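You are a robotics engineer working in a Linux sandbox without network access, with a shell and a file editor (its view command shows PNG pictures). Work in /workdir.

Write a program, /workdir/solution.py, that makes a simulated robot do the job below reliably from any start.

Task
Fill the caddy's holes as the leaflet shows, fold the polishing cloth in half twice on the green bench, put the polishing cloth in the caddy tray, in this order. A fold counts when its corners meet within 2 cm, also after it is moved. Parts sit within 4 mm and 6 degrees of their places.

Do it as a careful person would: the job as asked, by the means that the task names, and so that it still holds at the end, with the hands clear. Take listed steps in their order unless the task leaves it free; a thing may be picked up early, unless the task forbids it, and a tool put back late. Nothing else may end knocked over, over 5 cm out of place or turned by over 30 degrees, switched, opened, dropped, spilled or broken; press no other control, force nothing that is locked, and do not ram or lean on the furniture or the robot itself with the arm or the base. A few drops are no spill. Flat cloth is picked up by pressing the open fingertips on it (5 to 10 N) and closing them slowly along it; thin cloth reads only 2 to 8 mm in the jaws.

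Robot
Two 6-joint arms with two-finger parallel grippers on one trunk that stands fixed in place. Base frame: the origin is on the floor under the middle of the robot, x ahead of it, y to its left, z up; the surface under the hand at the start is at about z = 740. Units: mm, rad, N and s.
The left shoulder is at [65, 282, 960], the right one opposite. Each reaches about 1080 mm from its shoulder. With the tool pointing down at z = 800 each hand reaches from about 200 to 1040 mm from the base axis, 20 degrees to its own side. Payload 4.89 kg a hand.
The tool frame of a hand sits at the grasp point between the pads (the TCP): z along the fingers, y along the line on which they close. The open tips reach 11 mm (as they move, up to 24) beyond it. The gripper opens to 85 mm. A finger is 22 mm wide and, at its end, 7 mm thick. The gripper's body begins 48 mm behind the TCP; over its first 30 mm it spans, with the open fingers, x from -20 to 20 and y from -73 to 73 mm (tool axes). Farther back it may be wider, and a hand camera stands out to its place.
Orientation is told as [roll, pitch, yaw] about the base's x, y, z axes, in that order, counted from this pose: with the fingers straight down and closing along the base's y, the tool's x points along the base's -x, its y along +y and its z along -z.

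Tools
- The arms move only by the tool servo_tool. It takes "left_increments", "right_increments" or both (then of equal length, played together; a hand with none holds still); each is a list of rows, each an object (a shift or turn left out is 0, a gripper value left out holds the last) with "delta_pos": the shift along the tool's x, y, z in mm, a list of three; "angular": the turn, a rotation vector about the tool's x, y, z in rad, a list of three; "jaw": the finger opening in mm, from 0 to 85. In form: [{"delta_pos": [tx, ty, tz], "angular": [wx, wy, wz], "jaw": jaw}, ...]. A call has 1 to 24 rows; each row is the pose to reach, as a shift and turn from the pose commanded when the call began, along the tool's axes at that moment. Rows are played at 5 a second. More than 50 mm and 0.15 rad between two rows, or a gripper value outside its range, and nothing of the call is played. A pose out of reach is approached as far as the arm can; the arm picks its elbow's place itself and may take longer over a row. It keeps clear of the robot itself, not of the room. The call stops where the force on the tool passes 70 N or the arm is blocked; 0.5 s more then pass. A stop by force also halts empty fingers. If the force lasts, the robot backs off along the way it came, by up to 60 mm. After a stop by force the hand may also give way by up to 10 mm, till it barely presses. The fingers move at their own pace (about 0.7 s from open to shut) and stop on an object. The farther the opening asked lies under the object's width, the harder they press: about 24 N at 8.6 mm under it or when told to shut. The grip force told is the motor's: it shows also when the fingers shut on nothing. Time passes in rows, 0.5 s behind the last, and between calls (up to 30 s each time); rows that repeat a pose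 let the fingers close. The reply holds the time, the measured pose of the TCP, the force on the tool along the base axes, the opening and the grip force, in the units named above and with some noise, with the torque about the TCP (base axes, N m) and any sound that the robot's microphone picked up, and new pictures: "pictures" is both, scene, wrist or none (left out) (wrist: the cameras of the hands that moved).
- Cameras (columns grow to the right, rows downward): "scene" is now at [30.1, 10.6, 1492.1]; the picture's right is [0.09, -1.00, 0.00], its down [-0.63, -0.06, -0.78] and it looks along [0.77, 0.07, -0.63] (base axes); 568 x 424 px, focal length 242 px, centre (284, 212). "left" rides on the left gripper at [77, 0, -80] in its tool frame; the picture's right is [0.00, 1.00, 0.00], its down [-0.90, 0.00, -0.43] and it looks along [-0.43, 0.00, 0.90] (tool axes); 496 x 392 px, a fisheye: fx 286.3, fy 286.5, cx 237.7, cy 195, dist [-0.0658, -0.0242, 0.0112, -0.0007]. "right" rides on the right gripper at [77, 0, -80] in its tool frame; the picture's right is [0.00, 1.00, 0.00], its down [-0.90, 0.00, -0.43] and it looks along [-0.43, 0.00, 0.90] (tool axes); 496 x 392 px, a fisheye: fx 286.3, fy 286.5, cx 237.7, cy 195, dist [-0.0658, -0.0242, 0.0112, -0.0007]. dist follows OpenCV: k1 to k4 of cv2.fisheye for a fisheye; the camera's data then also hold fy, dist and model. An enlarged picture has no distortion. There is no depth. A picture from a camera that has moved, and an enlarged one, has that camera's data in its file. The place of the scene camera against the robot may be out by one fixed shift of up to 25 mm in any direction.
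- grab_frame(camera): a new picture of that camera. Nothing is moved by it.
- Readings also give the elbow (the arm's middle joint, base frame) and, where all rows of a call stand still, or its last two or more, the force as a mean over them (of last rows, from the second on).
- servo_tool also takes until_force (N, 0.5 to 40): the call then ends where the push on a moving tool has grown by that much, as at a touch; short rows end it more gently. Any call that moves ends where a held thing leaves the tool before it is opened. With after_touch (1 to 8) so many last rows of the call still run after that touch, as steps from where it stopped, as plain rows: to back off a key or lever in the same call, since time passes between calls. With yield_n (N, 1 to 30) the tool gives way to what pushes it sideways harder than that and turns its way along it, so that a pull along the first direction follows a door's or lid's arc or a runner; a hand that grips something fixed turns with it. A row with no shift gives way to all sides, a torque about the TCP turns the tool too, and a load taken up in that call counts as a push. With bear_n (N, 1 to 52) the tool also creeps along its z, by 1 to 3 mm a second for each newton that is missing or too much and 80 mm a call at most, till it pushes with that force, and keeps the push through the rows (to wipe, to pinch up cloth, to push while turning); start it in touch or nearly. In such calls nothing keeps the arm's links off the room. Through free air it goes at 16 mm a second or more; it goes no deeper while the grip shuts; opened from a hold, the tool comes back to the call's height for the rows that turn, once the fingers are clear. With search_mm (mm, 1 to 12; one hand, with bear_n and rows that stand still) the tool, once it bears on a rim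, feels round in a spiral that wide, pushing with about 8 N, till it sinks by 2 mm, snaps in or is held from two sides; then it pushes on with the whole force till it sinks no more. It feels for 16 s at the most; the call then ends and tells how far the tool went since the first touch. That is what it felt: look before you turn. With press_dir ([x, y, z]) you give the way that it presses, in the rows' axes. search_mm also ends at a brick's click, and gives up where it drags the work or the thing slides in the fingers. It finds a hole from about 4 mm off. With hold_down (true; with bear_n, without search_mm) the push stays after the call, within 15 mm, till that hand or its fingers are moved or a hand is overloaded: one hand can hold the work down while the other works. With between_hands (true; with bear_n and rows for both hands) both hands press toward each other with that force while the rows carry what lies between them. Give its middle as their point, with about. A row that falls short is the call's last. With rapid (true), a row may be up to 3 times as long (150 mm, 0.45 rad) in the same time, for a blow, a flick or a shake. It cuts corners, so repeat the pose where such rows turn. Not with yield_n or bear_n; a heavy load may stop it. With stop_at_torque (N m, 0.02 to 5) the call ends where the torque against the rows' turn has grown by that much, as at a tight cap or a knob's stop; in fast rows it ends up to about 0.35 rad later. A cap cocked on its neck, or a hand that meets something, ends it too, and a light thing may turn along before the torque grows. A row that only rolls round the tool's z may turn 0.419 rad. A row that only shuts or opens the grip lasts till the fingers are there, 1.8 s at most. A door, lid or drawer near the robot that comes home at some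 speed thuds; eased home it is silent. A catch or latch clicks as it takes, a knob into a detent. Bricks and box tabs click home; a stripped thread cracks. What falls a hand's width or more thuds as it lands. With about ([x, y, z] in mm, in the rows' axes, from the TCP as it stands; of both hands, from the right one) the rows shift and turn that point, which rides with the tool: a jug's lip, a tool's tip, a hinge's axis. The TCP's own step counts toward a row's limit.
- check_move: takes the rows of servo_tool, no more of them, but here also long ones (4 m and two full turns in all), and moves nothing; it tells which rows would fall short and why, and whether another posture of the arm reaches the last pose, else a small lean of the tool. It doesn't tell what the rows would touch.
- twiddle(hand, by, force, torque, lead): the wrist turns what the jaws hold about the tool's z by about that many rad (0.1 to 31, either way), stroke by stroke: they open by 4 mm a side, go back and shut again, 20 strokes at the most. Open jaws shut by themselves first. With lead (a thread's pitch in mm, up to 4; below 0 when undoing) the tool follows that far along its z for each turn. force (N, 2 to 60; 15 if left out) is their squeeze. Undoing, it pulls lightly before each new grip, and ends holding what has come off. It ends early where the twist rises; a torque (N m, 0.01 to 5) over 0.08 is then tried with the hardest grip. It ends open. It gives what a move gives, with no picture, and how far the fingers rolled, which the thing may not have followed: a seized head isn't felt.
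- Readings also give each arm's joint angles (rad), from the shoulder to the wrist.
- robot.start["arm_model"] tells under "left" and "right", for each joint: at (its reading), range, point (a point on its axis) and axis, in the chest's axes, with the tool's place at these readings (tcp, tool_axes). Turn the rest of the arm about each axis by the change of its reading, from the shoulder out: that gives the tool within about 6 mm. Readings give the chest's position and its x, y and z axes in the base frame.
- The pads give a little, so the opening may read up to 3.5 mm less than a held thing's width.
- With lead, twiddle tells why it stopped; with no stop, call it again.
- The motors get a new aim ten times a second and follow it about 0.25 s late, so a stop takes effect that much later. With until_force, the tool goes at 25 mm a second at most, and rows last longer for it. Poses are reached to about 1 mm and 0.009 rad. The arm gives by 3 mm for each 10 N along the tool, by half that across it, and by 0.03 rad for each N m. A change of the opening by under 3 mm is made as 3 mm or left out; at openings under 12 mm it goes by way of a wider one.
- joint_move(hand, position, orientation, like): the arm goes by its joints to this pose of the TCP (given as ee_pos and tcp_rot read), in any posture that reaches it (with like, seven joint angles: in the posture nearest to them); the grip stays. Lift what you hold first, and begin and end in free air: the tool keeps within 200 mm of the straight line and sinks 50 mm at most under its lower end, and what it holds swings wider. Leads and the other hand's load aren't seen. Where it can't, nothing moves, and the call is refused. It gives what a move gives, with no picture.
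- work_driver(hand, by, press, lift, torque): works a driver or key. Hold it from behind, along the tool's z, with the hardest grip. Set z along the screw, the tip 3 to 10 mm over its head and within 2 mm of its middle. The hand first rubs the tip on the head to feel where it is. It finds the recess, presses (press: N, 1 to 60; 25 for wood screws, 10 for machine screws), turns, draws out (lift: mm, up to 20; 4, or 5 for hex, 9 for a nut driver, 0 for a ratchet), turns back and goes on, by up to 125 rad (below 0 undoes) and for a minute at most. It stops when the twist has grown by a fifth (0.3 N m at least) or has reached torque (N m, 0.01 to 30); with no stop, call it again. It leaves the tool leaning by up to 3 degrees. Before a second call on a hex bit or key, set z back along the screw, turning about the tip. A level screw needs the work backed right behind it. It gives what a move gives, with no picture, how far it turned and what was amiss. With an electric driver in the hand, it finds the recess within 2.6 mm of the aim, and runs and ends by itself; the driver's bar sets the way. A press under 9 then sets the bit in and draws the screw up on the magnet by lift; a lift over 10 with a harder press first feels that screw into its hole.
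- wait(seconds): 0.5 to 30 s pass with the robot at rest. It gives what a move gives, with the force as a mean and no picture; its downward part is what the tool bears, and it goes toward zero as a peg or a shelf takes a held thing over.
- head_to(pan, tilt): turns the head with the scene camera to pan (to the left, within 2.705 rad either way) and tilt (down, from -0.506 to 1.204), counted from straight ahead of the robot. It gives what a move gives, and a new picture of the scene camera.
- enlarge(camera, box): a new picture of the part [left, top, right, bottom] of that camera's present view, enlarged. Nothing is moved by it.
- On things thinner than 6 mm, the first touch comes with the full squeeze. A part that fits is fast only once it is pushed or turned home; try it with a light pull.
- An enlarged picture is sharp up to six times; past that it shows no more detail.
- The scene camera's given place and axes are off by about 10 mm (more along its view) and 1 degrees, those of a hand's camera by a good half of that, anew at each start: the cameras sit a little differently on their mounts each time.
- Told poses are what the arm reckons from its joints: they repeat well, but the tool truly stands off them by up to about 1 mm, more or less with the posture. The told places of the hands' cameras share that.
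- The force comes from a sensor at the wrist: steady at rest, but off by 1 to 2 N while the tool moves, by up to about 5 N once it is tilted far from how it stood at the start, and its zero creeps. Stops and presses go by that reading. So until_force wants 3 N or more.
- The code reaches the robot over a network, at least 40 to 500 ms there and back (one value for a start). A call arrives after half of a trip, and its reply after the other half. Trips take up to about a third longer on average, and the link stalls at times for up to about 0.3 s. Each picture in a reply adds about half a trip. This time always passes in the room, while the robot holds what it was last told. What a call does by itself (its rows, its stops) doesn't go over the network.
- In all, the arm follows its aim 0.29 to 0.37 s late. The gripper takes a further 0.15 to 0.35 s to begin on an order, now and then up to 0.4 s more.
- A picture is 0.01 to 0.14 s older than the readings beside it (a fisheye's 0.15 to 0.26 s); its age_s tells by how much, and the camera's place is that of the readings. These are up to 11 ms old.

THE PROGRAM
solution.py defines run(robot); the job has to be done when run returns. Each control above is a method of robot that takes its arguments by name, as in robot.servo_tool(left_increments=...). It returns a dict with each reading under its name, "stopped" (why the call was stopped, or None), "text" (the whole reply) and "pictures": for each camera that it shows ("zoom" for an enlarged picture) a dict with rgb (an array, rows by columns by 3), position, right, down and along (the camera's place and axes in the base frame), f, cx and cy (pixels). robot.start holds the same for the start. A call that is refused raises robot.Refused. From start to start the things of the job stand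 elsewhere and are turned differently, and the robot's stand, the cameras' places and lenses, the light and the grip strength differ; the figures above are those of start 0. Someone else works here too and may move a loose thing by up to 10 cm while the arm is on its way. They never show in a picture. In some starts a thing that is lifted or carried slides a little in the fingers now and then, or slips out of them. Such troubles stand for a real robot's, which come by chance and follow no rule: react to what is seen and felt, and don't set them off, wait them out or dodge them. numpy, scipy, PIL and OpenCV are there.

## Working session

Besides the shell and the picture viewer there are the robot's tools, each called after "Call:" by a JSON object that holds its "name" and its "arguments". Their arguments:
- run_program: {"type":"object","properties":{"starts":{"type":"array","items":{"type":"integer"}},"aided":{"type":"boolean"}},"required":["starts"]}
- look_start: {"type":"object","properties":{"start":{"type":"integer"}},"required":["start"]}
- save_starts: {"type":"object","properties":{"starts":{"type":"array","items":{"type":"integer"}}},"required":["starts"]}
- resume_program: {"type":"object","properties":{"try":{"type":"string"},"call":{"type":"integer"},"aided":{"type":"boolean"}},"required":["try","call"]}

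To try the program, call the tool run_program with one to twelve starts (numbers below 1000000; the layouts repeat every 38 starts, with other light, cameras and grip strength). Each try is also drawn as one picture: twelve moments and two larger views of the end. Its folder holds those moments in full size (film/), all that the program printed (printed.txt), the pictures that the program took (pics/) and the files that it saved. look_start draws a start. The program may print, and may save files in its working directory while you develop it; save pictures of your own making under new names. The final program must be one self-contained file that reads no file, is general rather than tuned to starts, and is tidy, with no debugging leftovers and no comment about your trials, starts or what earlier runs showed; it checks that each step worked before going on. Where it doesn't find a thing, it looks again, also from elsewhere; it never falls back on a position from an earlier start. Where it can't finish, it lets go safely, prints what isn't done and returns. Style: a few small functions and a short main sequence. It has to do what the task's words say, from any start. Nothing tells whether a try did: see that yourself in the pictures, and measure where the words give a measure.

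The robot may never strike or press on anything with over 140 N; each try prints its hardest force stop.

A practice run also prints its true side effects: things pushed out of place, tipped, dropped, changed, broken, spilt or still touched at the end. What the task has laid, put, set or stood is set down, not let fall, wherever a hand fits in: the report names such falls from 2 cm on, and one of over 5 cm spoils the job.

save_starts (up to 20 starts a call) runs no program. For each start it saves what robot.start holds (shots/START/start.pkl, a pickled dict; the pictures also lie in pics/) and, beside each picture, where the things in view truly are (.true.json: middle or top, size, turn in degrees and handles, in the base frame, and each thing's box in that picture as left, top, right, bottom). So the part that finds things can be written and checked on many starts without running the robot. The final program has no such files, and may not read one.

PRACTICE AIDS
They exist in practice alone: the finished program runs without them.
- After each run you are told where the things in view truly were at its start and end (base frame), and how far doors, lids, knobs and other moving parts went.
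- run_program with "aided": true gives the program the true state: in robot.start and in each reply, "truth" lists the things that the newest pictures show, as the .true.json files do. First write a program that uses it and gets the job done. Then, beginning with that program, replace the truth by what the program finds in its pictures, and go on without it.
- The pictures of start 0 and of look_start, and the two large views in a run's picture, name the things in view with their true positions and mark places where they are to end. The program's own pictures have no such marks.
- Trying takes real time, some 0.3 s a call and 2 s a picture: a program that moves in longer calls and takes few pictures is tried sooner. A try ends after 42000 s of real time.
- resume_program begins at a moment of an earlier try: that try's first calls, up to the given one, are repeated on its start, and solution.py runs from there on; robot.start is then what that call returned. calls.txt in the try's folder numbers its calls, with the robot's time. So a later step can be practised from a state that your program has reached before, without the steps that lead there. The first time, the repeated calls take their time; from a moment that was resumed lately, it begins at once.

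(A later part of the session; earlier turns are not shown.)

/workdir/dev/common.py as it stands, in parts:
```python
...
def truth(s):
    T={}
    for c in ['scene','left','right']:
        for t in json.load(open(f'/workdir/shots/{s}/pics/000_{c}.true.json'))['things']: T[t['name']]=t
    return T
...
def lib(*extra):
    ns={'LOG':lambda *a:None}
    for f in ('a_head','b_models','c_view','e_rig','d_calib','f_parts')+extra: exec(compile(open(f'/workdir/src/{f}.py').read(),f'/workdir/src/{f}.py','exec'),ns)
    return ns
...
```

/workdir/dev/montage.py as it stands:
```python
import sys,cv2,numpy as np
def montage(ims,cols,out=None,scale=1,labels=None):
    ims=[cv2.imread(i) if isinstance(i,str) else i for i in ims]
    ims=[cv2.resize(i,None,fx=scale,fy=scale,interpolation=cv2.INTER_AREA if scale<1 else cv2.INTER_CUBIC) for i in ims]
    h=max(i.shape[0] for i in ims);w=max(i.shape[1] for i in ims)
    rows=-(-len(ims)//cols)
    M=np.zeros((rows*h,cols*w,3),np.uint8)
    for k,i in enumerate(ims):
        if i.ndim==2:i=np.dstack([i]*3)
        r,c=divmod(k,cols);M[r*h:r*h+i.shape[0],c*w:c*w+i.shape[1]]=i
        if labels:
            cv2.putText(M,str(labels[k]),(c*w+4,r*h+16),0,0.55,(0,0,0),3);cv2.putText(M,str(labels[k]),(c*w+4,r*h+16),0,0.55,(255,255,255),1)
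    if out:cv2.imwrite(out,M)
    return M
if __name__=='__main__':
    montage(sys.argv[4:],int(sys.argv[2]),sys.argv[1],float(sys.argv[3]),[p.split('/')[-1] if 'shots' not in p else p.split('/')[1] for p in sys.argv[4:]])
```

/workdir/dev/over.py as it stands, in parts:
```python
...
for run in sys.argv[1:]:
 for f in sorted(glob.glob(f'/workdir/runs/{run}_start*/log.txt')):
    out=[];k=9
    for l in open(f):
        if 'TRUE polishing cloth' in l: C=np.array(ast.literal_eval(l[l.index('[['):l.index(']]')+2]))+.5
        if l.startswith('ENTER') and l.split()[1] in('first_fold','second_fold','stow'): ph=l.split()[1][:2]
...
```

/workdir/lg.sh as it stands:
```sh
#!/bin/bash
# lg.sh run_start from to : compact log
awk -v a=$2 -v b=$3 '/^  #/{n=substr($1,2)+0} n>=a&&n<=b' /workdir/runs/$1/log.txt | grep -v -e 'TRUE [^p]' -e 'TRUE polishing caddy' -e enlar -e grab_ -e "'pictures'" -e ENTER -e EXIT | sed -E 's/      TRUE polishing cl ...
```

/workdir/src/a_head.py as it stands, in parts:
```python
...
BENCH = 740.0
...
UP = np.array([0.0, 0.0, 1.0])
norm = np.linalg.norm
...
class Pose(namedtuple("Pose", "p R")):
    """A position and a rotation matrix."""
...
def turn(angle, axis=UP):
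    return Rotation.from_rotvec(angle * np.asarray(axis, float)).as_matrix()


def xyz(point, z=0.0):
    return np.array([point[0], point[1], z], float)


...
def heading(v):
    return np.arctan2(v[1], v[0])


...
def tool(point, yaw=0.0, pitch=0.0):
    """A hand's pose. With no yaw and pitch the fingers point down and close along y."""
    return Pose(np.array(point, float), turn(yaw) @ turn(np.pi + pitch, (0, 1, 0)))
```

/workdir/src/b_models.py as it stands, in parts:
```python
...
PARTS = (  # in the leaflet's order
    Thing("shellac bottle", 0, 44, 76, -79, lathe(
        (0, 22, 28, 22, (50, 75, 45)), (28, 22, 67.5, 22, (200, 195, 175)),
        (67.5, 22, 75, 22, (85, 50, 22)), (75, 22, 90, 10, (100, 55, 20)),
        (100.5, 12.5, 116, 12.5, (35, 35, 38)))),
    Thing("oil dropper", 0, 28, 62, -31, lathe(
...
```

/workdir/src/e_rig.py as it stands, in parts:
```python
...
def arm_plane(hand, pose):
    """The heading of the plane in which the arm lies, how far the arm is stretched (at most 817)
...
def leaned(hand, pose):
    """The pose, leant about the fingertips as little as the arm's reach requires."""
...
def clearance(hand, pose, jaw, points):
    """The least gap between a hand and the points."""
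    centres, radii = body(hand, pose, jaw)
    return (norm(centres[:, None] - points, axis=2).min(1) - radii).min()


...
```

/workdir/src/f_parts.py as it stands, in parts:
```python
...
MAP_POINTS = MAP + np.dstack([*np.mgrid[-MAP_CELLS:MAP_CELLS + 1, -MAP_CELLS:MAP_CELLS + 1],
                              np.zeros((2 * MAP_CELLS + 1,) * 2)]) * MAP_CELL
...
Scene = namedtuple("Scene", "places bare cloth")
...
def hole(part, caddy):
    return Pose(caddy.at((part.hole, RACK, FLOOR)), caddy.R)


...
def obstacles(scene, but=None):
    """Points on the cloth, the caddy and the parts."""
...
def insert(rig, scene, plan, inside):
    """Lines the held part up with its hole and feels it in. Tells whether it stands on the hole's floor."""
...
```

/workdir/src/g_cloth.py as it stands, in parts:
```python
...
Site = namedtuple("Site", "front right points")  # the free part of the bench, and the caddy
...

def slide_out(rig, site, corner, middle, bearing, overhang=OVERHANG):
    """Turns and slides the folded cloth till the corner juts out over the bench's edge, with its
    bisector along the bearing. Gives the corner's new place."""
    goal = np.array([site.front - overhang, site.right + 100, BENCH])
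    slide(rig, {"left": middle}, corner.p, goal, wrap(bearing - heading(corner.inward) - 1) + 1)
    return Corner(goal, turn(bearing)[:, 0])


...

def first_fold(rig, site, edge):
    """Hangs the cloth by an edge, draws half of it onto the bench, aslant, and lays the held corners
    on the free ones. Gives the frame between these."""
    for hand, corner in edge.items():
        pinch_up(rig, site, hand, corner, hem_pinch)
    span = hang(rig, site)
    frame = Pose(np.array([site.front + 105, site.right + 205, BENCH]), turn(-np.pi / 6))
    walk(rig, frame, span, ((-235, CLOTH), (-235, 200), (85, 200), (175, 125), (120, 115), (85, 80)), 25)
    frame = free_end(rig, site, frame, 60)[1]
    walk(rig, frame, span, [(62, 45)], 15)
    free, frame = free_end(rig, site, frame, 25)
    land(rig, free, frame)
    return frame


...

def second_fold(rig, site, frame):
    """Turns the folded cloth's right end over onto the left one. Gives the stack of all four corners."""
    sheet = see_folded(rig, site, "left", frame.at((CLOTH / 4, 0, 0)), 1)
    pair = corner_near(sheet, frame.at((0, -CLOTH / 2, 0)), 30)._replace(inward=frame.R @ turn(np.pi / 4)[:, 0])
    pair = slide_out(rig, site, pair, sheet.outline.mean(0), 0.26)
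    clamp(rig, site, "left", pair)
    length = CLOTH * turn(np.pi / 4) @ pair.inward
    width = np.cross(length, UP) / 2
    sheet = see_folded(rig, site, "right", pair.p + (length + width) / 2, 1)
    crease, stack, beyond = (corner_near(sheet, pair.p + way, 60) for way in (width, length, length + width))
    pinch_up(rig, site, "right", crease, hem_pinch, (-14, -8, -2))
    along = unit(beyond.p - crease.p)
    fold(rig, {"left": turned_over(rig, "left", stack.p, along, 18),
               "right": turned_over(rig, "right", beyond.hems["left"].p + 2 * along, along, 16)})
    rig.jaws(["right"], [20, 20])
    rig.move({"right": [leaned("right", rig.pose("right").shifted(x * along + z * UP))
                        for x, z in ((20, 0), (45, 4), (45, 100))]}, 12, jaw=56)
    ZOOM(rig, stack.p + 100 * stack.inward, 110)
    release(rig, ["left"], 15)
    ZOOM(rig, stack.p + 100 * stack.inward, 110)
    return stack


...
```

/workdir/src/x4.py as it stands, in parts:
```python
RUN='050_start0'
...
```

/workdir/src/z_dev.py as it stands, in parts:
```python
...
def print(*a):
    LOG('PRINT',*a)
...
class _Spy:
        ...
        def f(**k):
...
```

View /workdir/view/a.png

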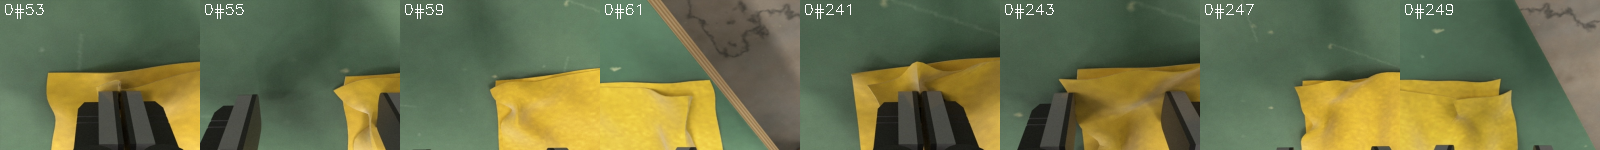

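```bash
cd /workdir && cat dev/common.py; cat dev/plans.py | head -30; cat dev/layouts.py | head -30; python3 -c "
import json,glob
print(open(glob.glob('/workdir/shots/10/pics/*scene*true.json')[0]).read()[:1500])"
```

```text
import json,pickle,sys,glob,os
import numpy as np,cv2
sys.path.insert(0,'/workdir/dev')
from montage import montage
np.set_printoptions(precision=2,suppress=True,linewidth=200)
def truth(s):
    T={}
    for c in ['scene','left','right']:
        for t in json.load(open(f'/workdir/shots/{s}/pics/000_{c}.true.json'))['things']: T[t['name']]=t
    return T
def start(s): return pickle.load(open(f'/workdir/shots/{s}/start.pkl','rb'))
def loadpic(p):
    p=p.rsplit('.',1)[0]
    d=json.load(open(p+'.json'))
    d={k:(np.array(v) if isinstance(v,list) else v) for k,v in d.items()}
    d['rgb']=cv2.imread(p+'.png')[...,::-1].copy()
    return d
def project(pic,P):
    d=np.asarray(P,float)-pic['position']
    x,y,z=d@pic['right'],d@pic['down'],d@pic['along']
    if pic.get('model')=='fisheye':
        r=np.hypot(x,y)+1e-9;t=np.arctan2(r,z);k=pic['dist']
        s=t*(1+k[0]*t**2+k[1]*t**4+k[2]*t**6+k[3]*t**8)/r
    else: s=1/np.maximum(z,1e-6)
    return np.stack([pic['cx']+pic['f']*x*s,pic['cy']+pic.get('fy',pic['f'])*y*s],-1)
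def ortho(pic,c,half,z,res=1):
    g=np.arange(half,-half,-res)
    X,Y=np.meshgrid(c[0]+g,c[1]+g,indexing='ij')
    uv=project(pic,np.stack([X,Y,np.full_like(X,z)],-1)).astype(np.float32)
    return cv2.remap(pic['rgb'],uv[...,0],uv[...,1],cv2.INTER_CUBIC)
import re
def picmap(run):
    "call number -> {camera: path}"
    run=run if run.startswith('/') else '/workdir/runs/'+run
    calls=[int(re.match(r'\s*#(\d+)',l)[1]) for l in open(run+'/log.txt') if l.startswith('  #') and ("'pictures'" in l or re.match(r'\s*#\d+ (enlar|grab_|head_)',l))]
    G={}
    for f in sorted(glob.glob(run+'/pics/*.png'),key=lambda f:int(os.path.basename(f).split('_')[0])):
        n,c=os.path.basename(f)[:-4].split('_',1)
        G.setdefault(int(n),{})[c]=f
    return dict(zip(calls,list(G.values())[-len(calls):]))
def lib(*extra):
    ns={'LOG':lambda *a:None}
    for f in ('a_head','b_models','c_view','e_rig','d_calib','f_parts')+extra: exec(compile(open(f'/workdir/src/{f}.py').read(),f'/workdir/src/{f}.py','exec'),ns)
    return ns
def getview(ns,run,n,cam=None):
    m=picmap(run)[n];cam=cam or next(iter(m));M=pickle.load(open(f'/workdir/runs/{run}/mounts.pkl','rb'));h=cam
    if cam=='zoom':
        l=next(l for l in open(f'/workdir/runs/{run}/log.txt') if l.startswith(f'  #{n} '));h=re.search(r"'camera': '(\w+)'",l)[1]
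    return ns['View'](loadpic(m[cam]),M.get(h,np.zeros(6)))
import sys;sys.path.insert(0,'/workdir/dev')
from common import *
globals().update(lib('g_cloth'))
if 1:
  for s in range(38):
    T=truth(s);c=T['polishing caddy'];caddy=Pose(xyz(c['centre'],BENCH),turn(np.radians(c['yaw'])))
    places={'caddy':caddy};out=[]
    for part in PARTS:
        places[part.name]=Pose(np.array([700,100,BENCH]),np.eye(3))
        scene=Scene(places,None,np.zeros(MAP_POINTS.shape[:2]))
        pts=obstacles(scene,part)
        r=[(best_stance(h,part,hole(part,caddy),g,g.width+10,pts)[0]+g.cost,h[0],g.cost*4) for h in HANDS for g in grasps(part,places[part.name]) if g.width==part.width]
        a=min(x for x in r if x[2]<=20);b=min(r)
        out.append(f'{a[0]:4.0f}{a[1]}{a[2]:<3.0f}'+(f'({b[0]:.0f}{b[1]}{b[2]:.0f})' if a!=b else ''))
        places[part.name]=hole(part,caddy)
    print(s,c['centre'][:2],c['yaw'],*out)
import sys;sys.path.insert(0,'/workdir/dev')
from common import *
S=0.2;ims=[]
for s in range(38):
    T=truth(s);im=np.full((150,270,3),255,np.uint8)
    px=lambda p:(int((700-p[1])*S),int((1200-p[0])*S))
    b=T.get('green bench',{'top':[0,0],'size':[0,0]});c=b['top'];hx,hy=b['size'][1]/2,b['size'][0]/2
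    cv2.rectangle(im,px((c[0]-hx,c[1]-hy)),px((c[0]+hx,c[1]+hy)),(150,200,150),-1)
    def box(t,cen,col):
        a=np.radians(t['yaw']);R=np.array([[np.cos(a),-np.sin(a)],[np.sin(a),np.cos(a)]])
        P=[np.array(cen[:2])+R@(i*t['size'][0]/2,j*t['size'][1]/2) for i,j in((-1,-1),(1,-1),(1,1),(-1,1))]
        cv2.fillPoly(im,[np.array([px(p) for p in P])],col)
    box(T['polishing caddy'],T['polishing caddy']['centre'],(40,80,140));box(T['caddy tray'],T['caddy tray']['top'],(140,180,220))
    if 'polishing cloth' in T: cv2.fillPoly(im,[np.array([px(p) for p in T['polishing cloth']['corners']])],(0,220,240))
    for y in(420,-420): cv2.circle(im,px((60,y)),int(925*S),(255,0,0) if y>0 else (0,0,255),1)
    cv2.putText(im,str(s),(3,14),0,0.5,(0,0,0));ims.append(im)
ims+=[ims[0]*0]*2
cv2.imwrite('/workdir/view/a.png',np.vstack([np.hstack(ims[i:i+5]) for i in range(0,40,5)]))
{"time_s": 0.0, "things": [{"name": "polishing caddy", "centre": [743.0, -98.0, 754.0], "size": [220.0, 303.0, 28.0], "yaw": 136.0, "tilt": 0, "foot_top_z": [740.0, 768.0], "box": [278, 197, 372, 269]}, {"name": "shellac bottle", "centre": [869.0, 162.0, 798.0], "size": [44.0, 44.0, 116.0], "yaw": -70.0, "tilt": 0, "foot_top_z": [740.0, 856.0], "box": [257, 184, 268, 210]}, {"name": "oil dropper", "centre": [849.0, 419.0, 791.0], "size": [28.0, 28.0, 102.0], "yaw": 77.0, "tilt": 0, "foot_top_z": [740.0, 842.0], "box": [199, 188, 209, 208]}, {"name": "beeswax jar", "centre": [802.0, 243.0, 767.0], "size": [56.0, 56.0, 54.0], "yaw": -69.0, "tilt": 0, "foot_top_z": [740.0, 794.0], "box": [235, 202, 249, 220]}, {"name": "cork block", "centre": [954.0, 270.0, 762.0], "size": [36.0, 70.0, 45.0], "yaw": -70.0, "tilt": 0, "foot_top_z": [740.0, 785.0], "box": [238, 182, 248, 199]}, {"name": "polishing cloth", "centre":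 [639.0, 262.0, 756.0], "corners": [[630.0, 386.0, 741.0], [604.0, 145.0, 741.0], [690.0, 179.0, 741.0], [676.0, 367.0, 743.0]], "top_z": 799.0, "own_corners": [[622.0, 374.0, 741.0], [683.0, 271.0, 741.0], [604.0, 145.0, 741.0], [646.0, 177.0, 767.0]], "lies_open": 0.22, "box": [197, 228, 263, 254]}, {"name": "green bench", "top": [878.0, 30.0, 740.0], "size": [1180.0, 682.0], "yaw": -90.0}, {"name": "caddy tray", "top": [770.0, -70.0, 746.0], "size": [202.0, 207.0], "yaw": 136.0}]}
```

```bash
cd /workdir && cat > dev/sites.py <<'EOF'
import sys;sys.path.insert(0,'/workdir/dev')
from common import *
NS=lib('g_cloth');globals().update(NS)
def site_of(s):
    T=truth(s);c=T['polishing caddy'];caddy=Pose(xyz(c['centre'],BENCH),turn(np.radians(c['yaw'])))
    places={'caddy':caddy,**{p.name:hole(p,caddy) for p in PARTS}}
    points=obstacles(Scene(places,None,np.zeros(MAP_POINTS.shape[:2])))
    right=(points[:,1]+np.where(points[:,2]>BENCH+70,110,50)).max()
    b=T.get('green bench');front=b['top'][0]-350 if b else 528
    return Site(front,max(right,-90),points),caddy,(b['top'][1]+600 if b else 0)
def lean(p): return np.degrees(np.arccos(-p.R[2,2]))
if __name__=='__main__':
  for s in range(38):
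    site,caddy,left=site_of(s)
    P=np.array([site.front-22,site.right+100,BENCH]);a=turn(np.pi/3)[:,0];w=np.cross(a,UP)
    out=[]
    for d in (0,60,120):
        p=leaned('right',tool(P+(290-d)*a+125*w+(0,0,40),np.pi/3+np.pi/2))
        out.append(f'{lean(p):3.0f} {arm_plane("right",p)[1]:.0f} c{clearance("right",p,30,site.points):3.0f} |')
    if site.right>-70 or site.front>560: print(s,site.front,round(site.right),left,caddy.p[:2],round(np.degrees(heading(caddy.R[:,0]))),*out)
EOF
python3 dev/sites.py; python3 dev/layouts.py
```

```text
0 528.0 -62 680.0 [ 767. -276.] -172  10 798 c275 |   0 788 c238 |   0 730 c195 |
2 528.0 100 680.0 [ 760. -164.] -46  48 801 c245 |  24 801 c233 |  10 797 c206 |
6 528.0 -58 480.0 [ 736. -304.] -68  10 801 c307 |   0 790 c269 |   0 733 c227 |
7 528.0 -29 630.0 [ 759. -244.] -88  15 799 c313 |   2 802 c280 |   0 752 c235 |
10 528.0 136 630.0 [743. -98.] 136  52 825 c208 |  33 802 c192 |  15 803 c172 |
12 578.0 105 680.0 [785. -68.] 95  52 834 c152 |  36 802 c161 |  19 799 c179 |
13 528.0 43 580.0 [ 748. -189.] 132  29 801 c246 |  14 799 c220 |   0 803 c187 |
14 578.0 -61 680.0 [ 823. -288.] -126  19 801 c267 |   5 803 c231 |   0 770 c190 |
15 578.0 -90 530.0 [ 807. -352.] 70  14 803 c326 |   2 800 c293 |   0 752 c241 |
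16 578.0 -90 530.0 [ 789. -386.] -110  14 803 c357 |   2 800 c328 |   0 752 c276 |
17 578.0 -90 680.0 [ 784. -255.] 89  14 803 c276 |   2 800 c238 |   0 752 c190 |
18 528.0 24 630.0 [ 825. -229.] -11  26 798 c282 |  10 800 c258 |   0 789 c220 |
19 578.0 -90 480.0 [ 856. -468.] 162  14 803 c417 |   2 800 c378 |   0 752 c327 |
20 578.0 23 580.0 [ 799. -206.] 52  36 802 c219 |  19 800 c216 |   5 801 c183 |
21 578.0 -90 530.0 [ 769. -308.] -95  14 803 c321 |   2 800 c287 |   0 752 c236 |
25 578.0 -26 530.0 [ 846. -262.] 3  26 799 c272 |  10 802 c258 |   0 793 c220 |
28 528.0 -21 630.0 [ 749. -250.] 160  17 797 c268 |   3 799 c232 |   0 757 c187 |
30 578.0 -46 630.0 [ 780. -303.] -15  22 797 c272 |   9 796 c261 |   0 779 c218 |
31 628.0 -65 580.0 [ 864. -282.] -170  29 800 c261 |  14 801 c232 |   2 800 c195 |
33 578.0 -45 580.0 [ 817. -279.] 28  22 798 c260 |   9 797 c227 |   0 780 c186 |
35 528.0 -63 580.0 [ 714. -274.] -90  10 797 c315 |   0 787 c276 |   0 730 c229 |
```

View /workdir/view/a.png

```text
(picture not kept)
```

```bash
cd /workdir && ./lg.sh 063_start35 250 270; python3 - <<'EOF'
import cv2,glob,numpy as np
fs=[f for f in sorted(glob.glob('/workdir/runs/063_start35/my_*.jpg')) if 256<=int(f.split('my_')[1][:4])<=270]
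fs+=[f for f in sorted(glob.glob('/workdir/runs/063_start36/my_*.jpg')) if 256<=int(f.split('my_')[1][:4])<=270]
print([f.split('/')[-1] for f in fs])
ims=[cv2.resize(cv2.imread(f),(400,300)) for f in fs[:8]]
ims+=[ims[0]*0]*(8-len(ims))
cv2.imwrite('/workdir/view/a.png',np.vstack([np.hstack(ims[:4]),np.hstack(ims[4:])]))
EOF
```

```text
  #250 R14 [603 101 1173] [ 0 -3 34] w60 
SHEET 0.49 (512,31) d9 (513,61) d18 (774,209) d0 (651,278) d14 (609,-45) d17
OBLONG 0.51 1.03 0.49 0.93
CLOSE [632 -37] (609,-45) d17 off[117. 140.]
CLOSE [653.  293] (651,278) d14 off[3. 6.]
CLOSE [781 219] (774,209) d0 off[139. 144.]
  #252 R11 [601 -0.1 849] a101 w60 
CLOSE [609.  -44] (609,-44) d2 off[116. 140.]
  #254 R6 [588 -24 796] a146 w30 
  #255 R6 [588 -24 767] a146 F[-0.4 0.4 0.6] w30 {'until_force': 6}
  #256 R15 [597 -11 765] a146 F[-0.7 -0.8 7.7] w1.6 {'bear_n': 7}
   T 514,23,753 | 654,276,745 | 646,273,755 | 497,40,767
  #257 R2 [597 -11 768] a146 w1.6 
   T 514,23,753 | 654,276,745 | 646,273,755 | 497,40,767
  #258 L24 [591 176 866] [ -8 -29 -24] w2.0 R24 [679 113 875] a147 w1.6 
   T 613,164,870 | 665,284,744 | 657,283,755 | 592,177,880
  #259 L18 [647 272 770] [-52   0  24] w2.0 R18 [736 204 780] [ -3   1 148] w2.0 
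   T 672,272,766 | 665,284,743 | 658,282,755 | 649,282,777
   T 672,272,766 | 665,284,743 | 658,282,756 | 649,282,777
  #261 R2 [735 205 778] [ -3   1 148] w19 
   T 672,274,765 | 665,284,741 | 658,283,755 | 648,283,776
  #262 R13 [751 242 872] [-15   5 147] w55 
   T 671,280,780 | 657,283,744 | 651,279,755 | 653,279,781
  #264 L2 [655 269 783] [-55  -2  24] w15  left hand out of reach,approached as far as the arm can: row 1 (row 1: the arm can't take that pose from this posture; short by
   T 717,287,749 | 656,281,744 | 651,276,756 | 716,291,741
  #265 L8 [633 299 890] [-55  -2  24] w15 
  #267 L21 [720 218 1199] a0 w85 R21 [718 -219 1200] a0 w85 
  #269 L8 [729 170 1168] [  0  11 -10] w85 R8 [538 -519 1121] a0 w85 
SHEET 0.28 (829,211) d7 (653,281) d11 (715,290) d43 (754,103) d34 (617,163) d38
OBLONG 0.54 0.64 0.28 0.82
PRINT Trying again: the cloth does not lie neatly folded
['my_0260z.jpg', 'my_0263z.jpg', 'my_0266z.jpg', 'my_0270s.jpg', 'my_0259z.jpg', 'my_0262z.jpg', 'my_0265z.jpg', 'my_0269s.jpg']
```

View /workdir/view/a.png

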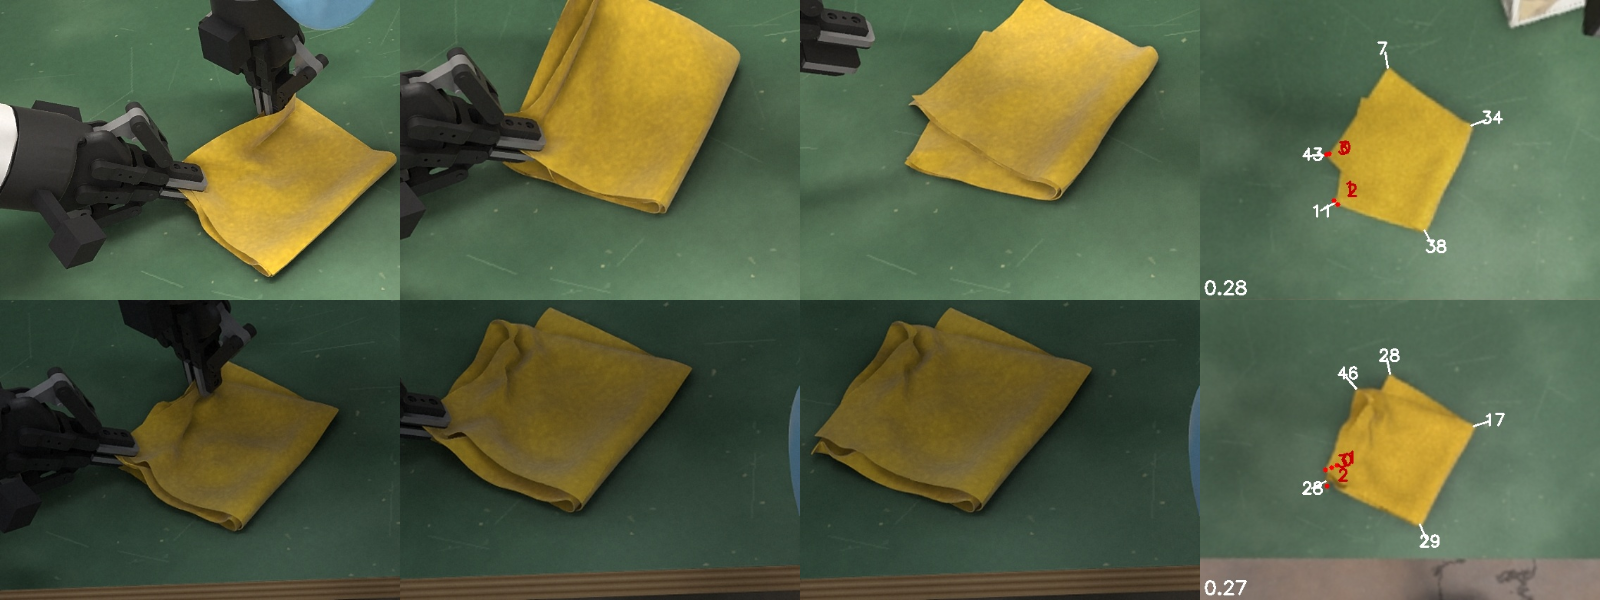

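```bash
cd /workdir && cat > dev/offs.py <<'EOF'
# offs.py RUN...: layer offsets. u: along the strip towards the staying end, v: outwards from the crease
import sys,glob,re,ast,numpy as np
f_=lambda v:'('+' '.join(f'{x:3.0f}' for x in v)+')'
for run in sys.argv[1:]:
  for f in sorted(glob.glob(f'/workdir/runs/{run}_start*/log.txt'),key=lambda f:int(f.split('start')[1].split('/')[0])):
    C=None;order=None;out=[]
    for l in open(f):
        if 'TRUE polishing cloth' in l: C=np.array(ast.literal_eval(l[l.index('[['):l.index(']]')+2]),float)
        if C is None: continue
        if l.startswith('FREE'):
            z=np.argsort(-C[:,2]);y=lambda k:C[k,1]
            order=[max(z[:2],key=y),max(z[2:],key=y),min(z[:2],key=y),min(z[2:],key=y)]
        if order is None or not l.startswith('EXIT'): continue
        w=l.split()[1];Q=C[order]
        d=(Q[0]+Q[1]-Q[2]-Q[3])/2
        if np.linalg.norm(d)>200:
            u=d*(1,1,0)/np.linalg.norm(d[:2]);R=np.array([u,[-u[1],u[0],0],[0,0,1]]).T
        m=max(np.linalg.norm(a-b) for a in Q for b in Q)
        pr=f'L{f_(((Q[0]-Q[1])@R)[:2])} R{f_(((Q[2]-Q[3])@R)[:2])}'
        if w=='first_fold': out.append(f'\n   f1 {pr}')
        if w=='slide_out' and m>200: out.append(f'sl {pr}')
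        if w=='slide_out' and m<200: out.append(f'sl<{m:.0f}>')
        if w=='second_fold': out.append(f'f2 {pr} RL{f_(-d@R)} <{m:.0f}>')
        if w=='stow': out.append(f'stow<{m:.0f}>')
    if out: print(f.split('/')[3].replace('start',''),' '.join(out)[2:])
EOF
python3 dev/offs.py 060 061 062 063
```

```text
061_5   f1 L(  2 -10) R(  8  -4) sl L(  2  -9) R(  2  10)
061_22   f1 L( -4  -4) R(  4  -3) sl L( -6  -4) R(  1  -0) f2 L(  0  -3) R( -3   2) RL(  3  13  10) <18> sl<20> stow<20>
061_29   f1 L(-11  -5) R( -0  -4) sl L(-11  -4) R( -6   4) f2 L(-12   1) R(  3   4) RL( 16  13   7) <28> sl<29> stow<146>
061_30   f1 L(-23 -31) R(  2 -12) sl L(-25 -28) R( -8   5) f2 L(-23 -24) R( -3   7) RL( 28  13  10) <48> sl<47> stow<49>
062_0   f1 L( -7  -4) R( -5  -1) sl L( -8  -4) R( -5  -2) f2 L( -5  -8) R(  7 -20) RL( -1 -18   0) <32> sl<32> stow<34>
063_10   f1 L( -2  -5) R(  0   1) sl L( -2  -6) R( -2   1)
063_35   f1 L( -7   5) R( 11   1) sl L( -7   6) R(  7  10) f2 L( -7   2) R(  3   3) RL( 41 -49  -5) <68>
063_36   f1 L( -4  -6) R( 14   9) sl L( -5  -6) R( 13  12) f2 L( -5  -6) R(-12  17) RL(  2  18   8) <32> 
   f1 L(-21   2) R(-11  -9) sl L(-21   2) R(-14  -1) f2 L(-16   4) R( 28   7) RL( -7   7   6) <34> sl<39> stow<37>
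```

```bash
cd /workdir && cat > dev/f2.py <<'EOF'
# f2.py RUN...: moves of the staying pair (L) and of the carried pair (R, from L's first place) call by call in the second fold
import sys,glob,re,ast,numpy as np
f_=lambda v:'('+' '.join(f'{x:.0f}' for x in v+0.01)+')'
for run in sys.argv[1:]:
  for f in sorted(glob.glob(f'/workdir/runs/{run}_start*/log.txt'),key=lambda f:int(f.split('start')[1].split('/')[0])):
    C=None;order=None;on=0;out=[]
    for l in open(f):
        if l.startswith('FREE'):
            z=np.argsort(-C[:,2]);y=lambda k:C[k,1]
            order=[max(z[:2],key=y),max(z[2:],key=y),min(z[:2],key=y),min(z[2:],key=y)];on=0;n=0
        if l.startswith('ENTER second_fold'): on=1
        if l.startswith(('EXIT second_fold','PRINT')): on=0
        if on==1 and l.startswith('EXIT pinch_up'):
            on=2;Q=C[order];L0=Q[:2].mean(0);d=L0-Q[2:].mean(0);u=d*(1,1,0)/np.linalg.norm(d[:2]);R=np.array([u,[-u[1],u[0],0],[0,0,1]]).T;out.append('\n   ');last=None
        if 'TRUE polishing cloth' in l:
            C=np.array(ast.literal_eval(l[l.index('[['):l.index(']]')+2]),float)
            if on==2 and (last is None or np.abs(C-last).max()>2):
                Q=(C[order]-L0)@R;last=C;out.append(f'L{f_(Q[:2].mean(0)[:2])}R{f_(Q[2])}{f_(Q[3])}')
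    if out: print(f.split('/')[3].replace('start',''),' '.join(out)[2:])
EOF
python3 dev/f2.py 061 062 063; grep -h FRONT runs/063*/log.txt | awk '{print $2,$3}' | sort | uniq -c | awk '{printf "%s/%s×%s ",$2,$3,$1}'
```

```text
061_22    L(6 -2)R(-114 -3 134)(-115 -11 138) L(9 -4)R(1 3 36)(10 -3 36) L(9 -4)R(0 6 34)(10 0 34) L(10 -2)R(3 7 32)(12 3 30) L(9 -2)R(11 12 10)(14 10 10)
061_29    L(3 -1)R(-110 0 139)(-111 -12 140) L(4 1)R(11 9 36)(16 1 35) L(4 2)R(11 9 36)(12 -1 40) L(4 2)R(22 17 1)(18 13 13)
061_30    L(3 -0)R(-96 -5 140)(-111 -12 131) L(6 0)R(27 7 29)(18 -5 38) L(7 3)R(28 8 30)(26 -2 37) L(7 4)R(34 15 20)(35 4 27) L(7 4)R(33 20 5)(37 13 12)
062_0    L(3 -2)R(-117 -5 125)(-118 -3 125) L(5 -2)R(4 1 19)(3 2 20) L(5 -2)R(2 -9 28)(4 -9 30) L(7 -1)R(9 -29 -3)(2 -9 1) L(7 -1)R(9 -29 -3)(2 -9 1)
063_10    L(3 -1)R(-119 -6 130)(-120 -5 130) L(6 1)R(1 0 23)(-0 0 24)
063_35    L(13 -5)R(-113 0 130)(-114 -25 120) L(13 -6)R(6 5 27)(9 -20 16) L(8 -0)R(5 -0 31)(15 -15 30) L(5 -1)R(48 -48 -9)(45 -51 -1)
063_36    L(6 -2)R(-116 9 121)(-113 -8 128) L(3 -2)R(-11 9 26)(5 -2 26) L(2 -1)R(-10 12 25)(6 1 24) L(3 -1)R(-8 11 32)(9 3 23) L(3 -1)R(-1 26 10)(11 9 5) 
    L(9 -4)R(-114 -7 136)(-118 0 110) L(11 -3)R(13 -0 24)(-10 -3 14) L(9 -2)R(13 1 24)(-9 -2 14) L(11 -1)R(14 5 20)(-12 -1 17) L(11 -2)R(18 9 -1)(-10 2 11)
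527.0/526.0×3 528.0/526.0×6 528.0/527.0×12 528.0/528.0×6 528.0/529.0×2 529.0/527.0×5 529.0/528.0×5 529.0/529.0×6 529.0/531.0×4 579.0/578.0×8 579.0/579.0×5 627.0/627.0×4 629.0/627.0×1 
```

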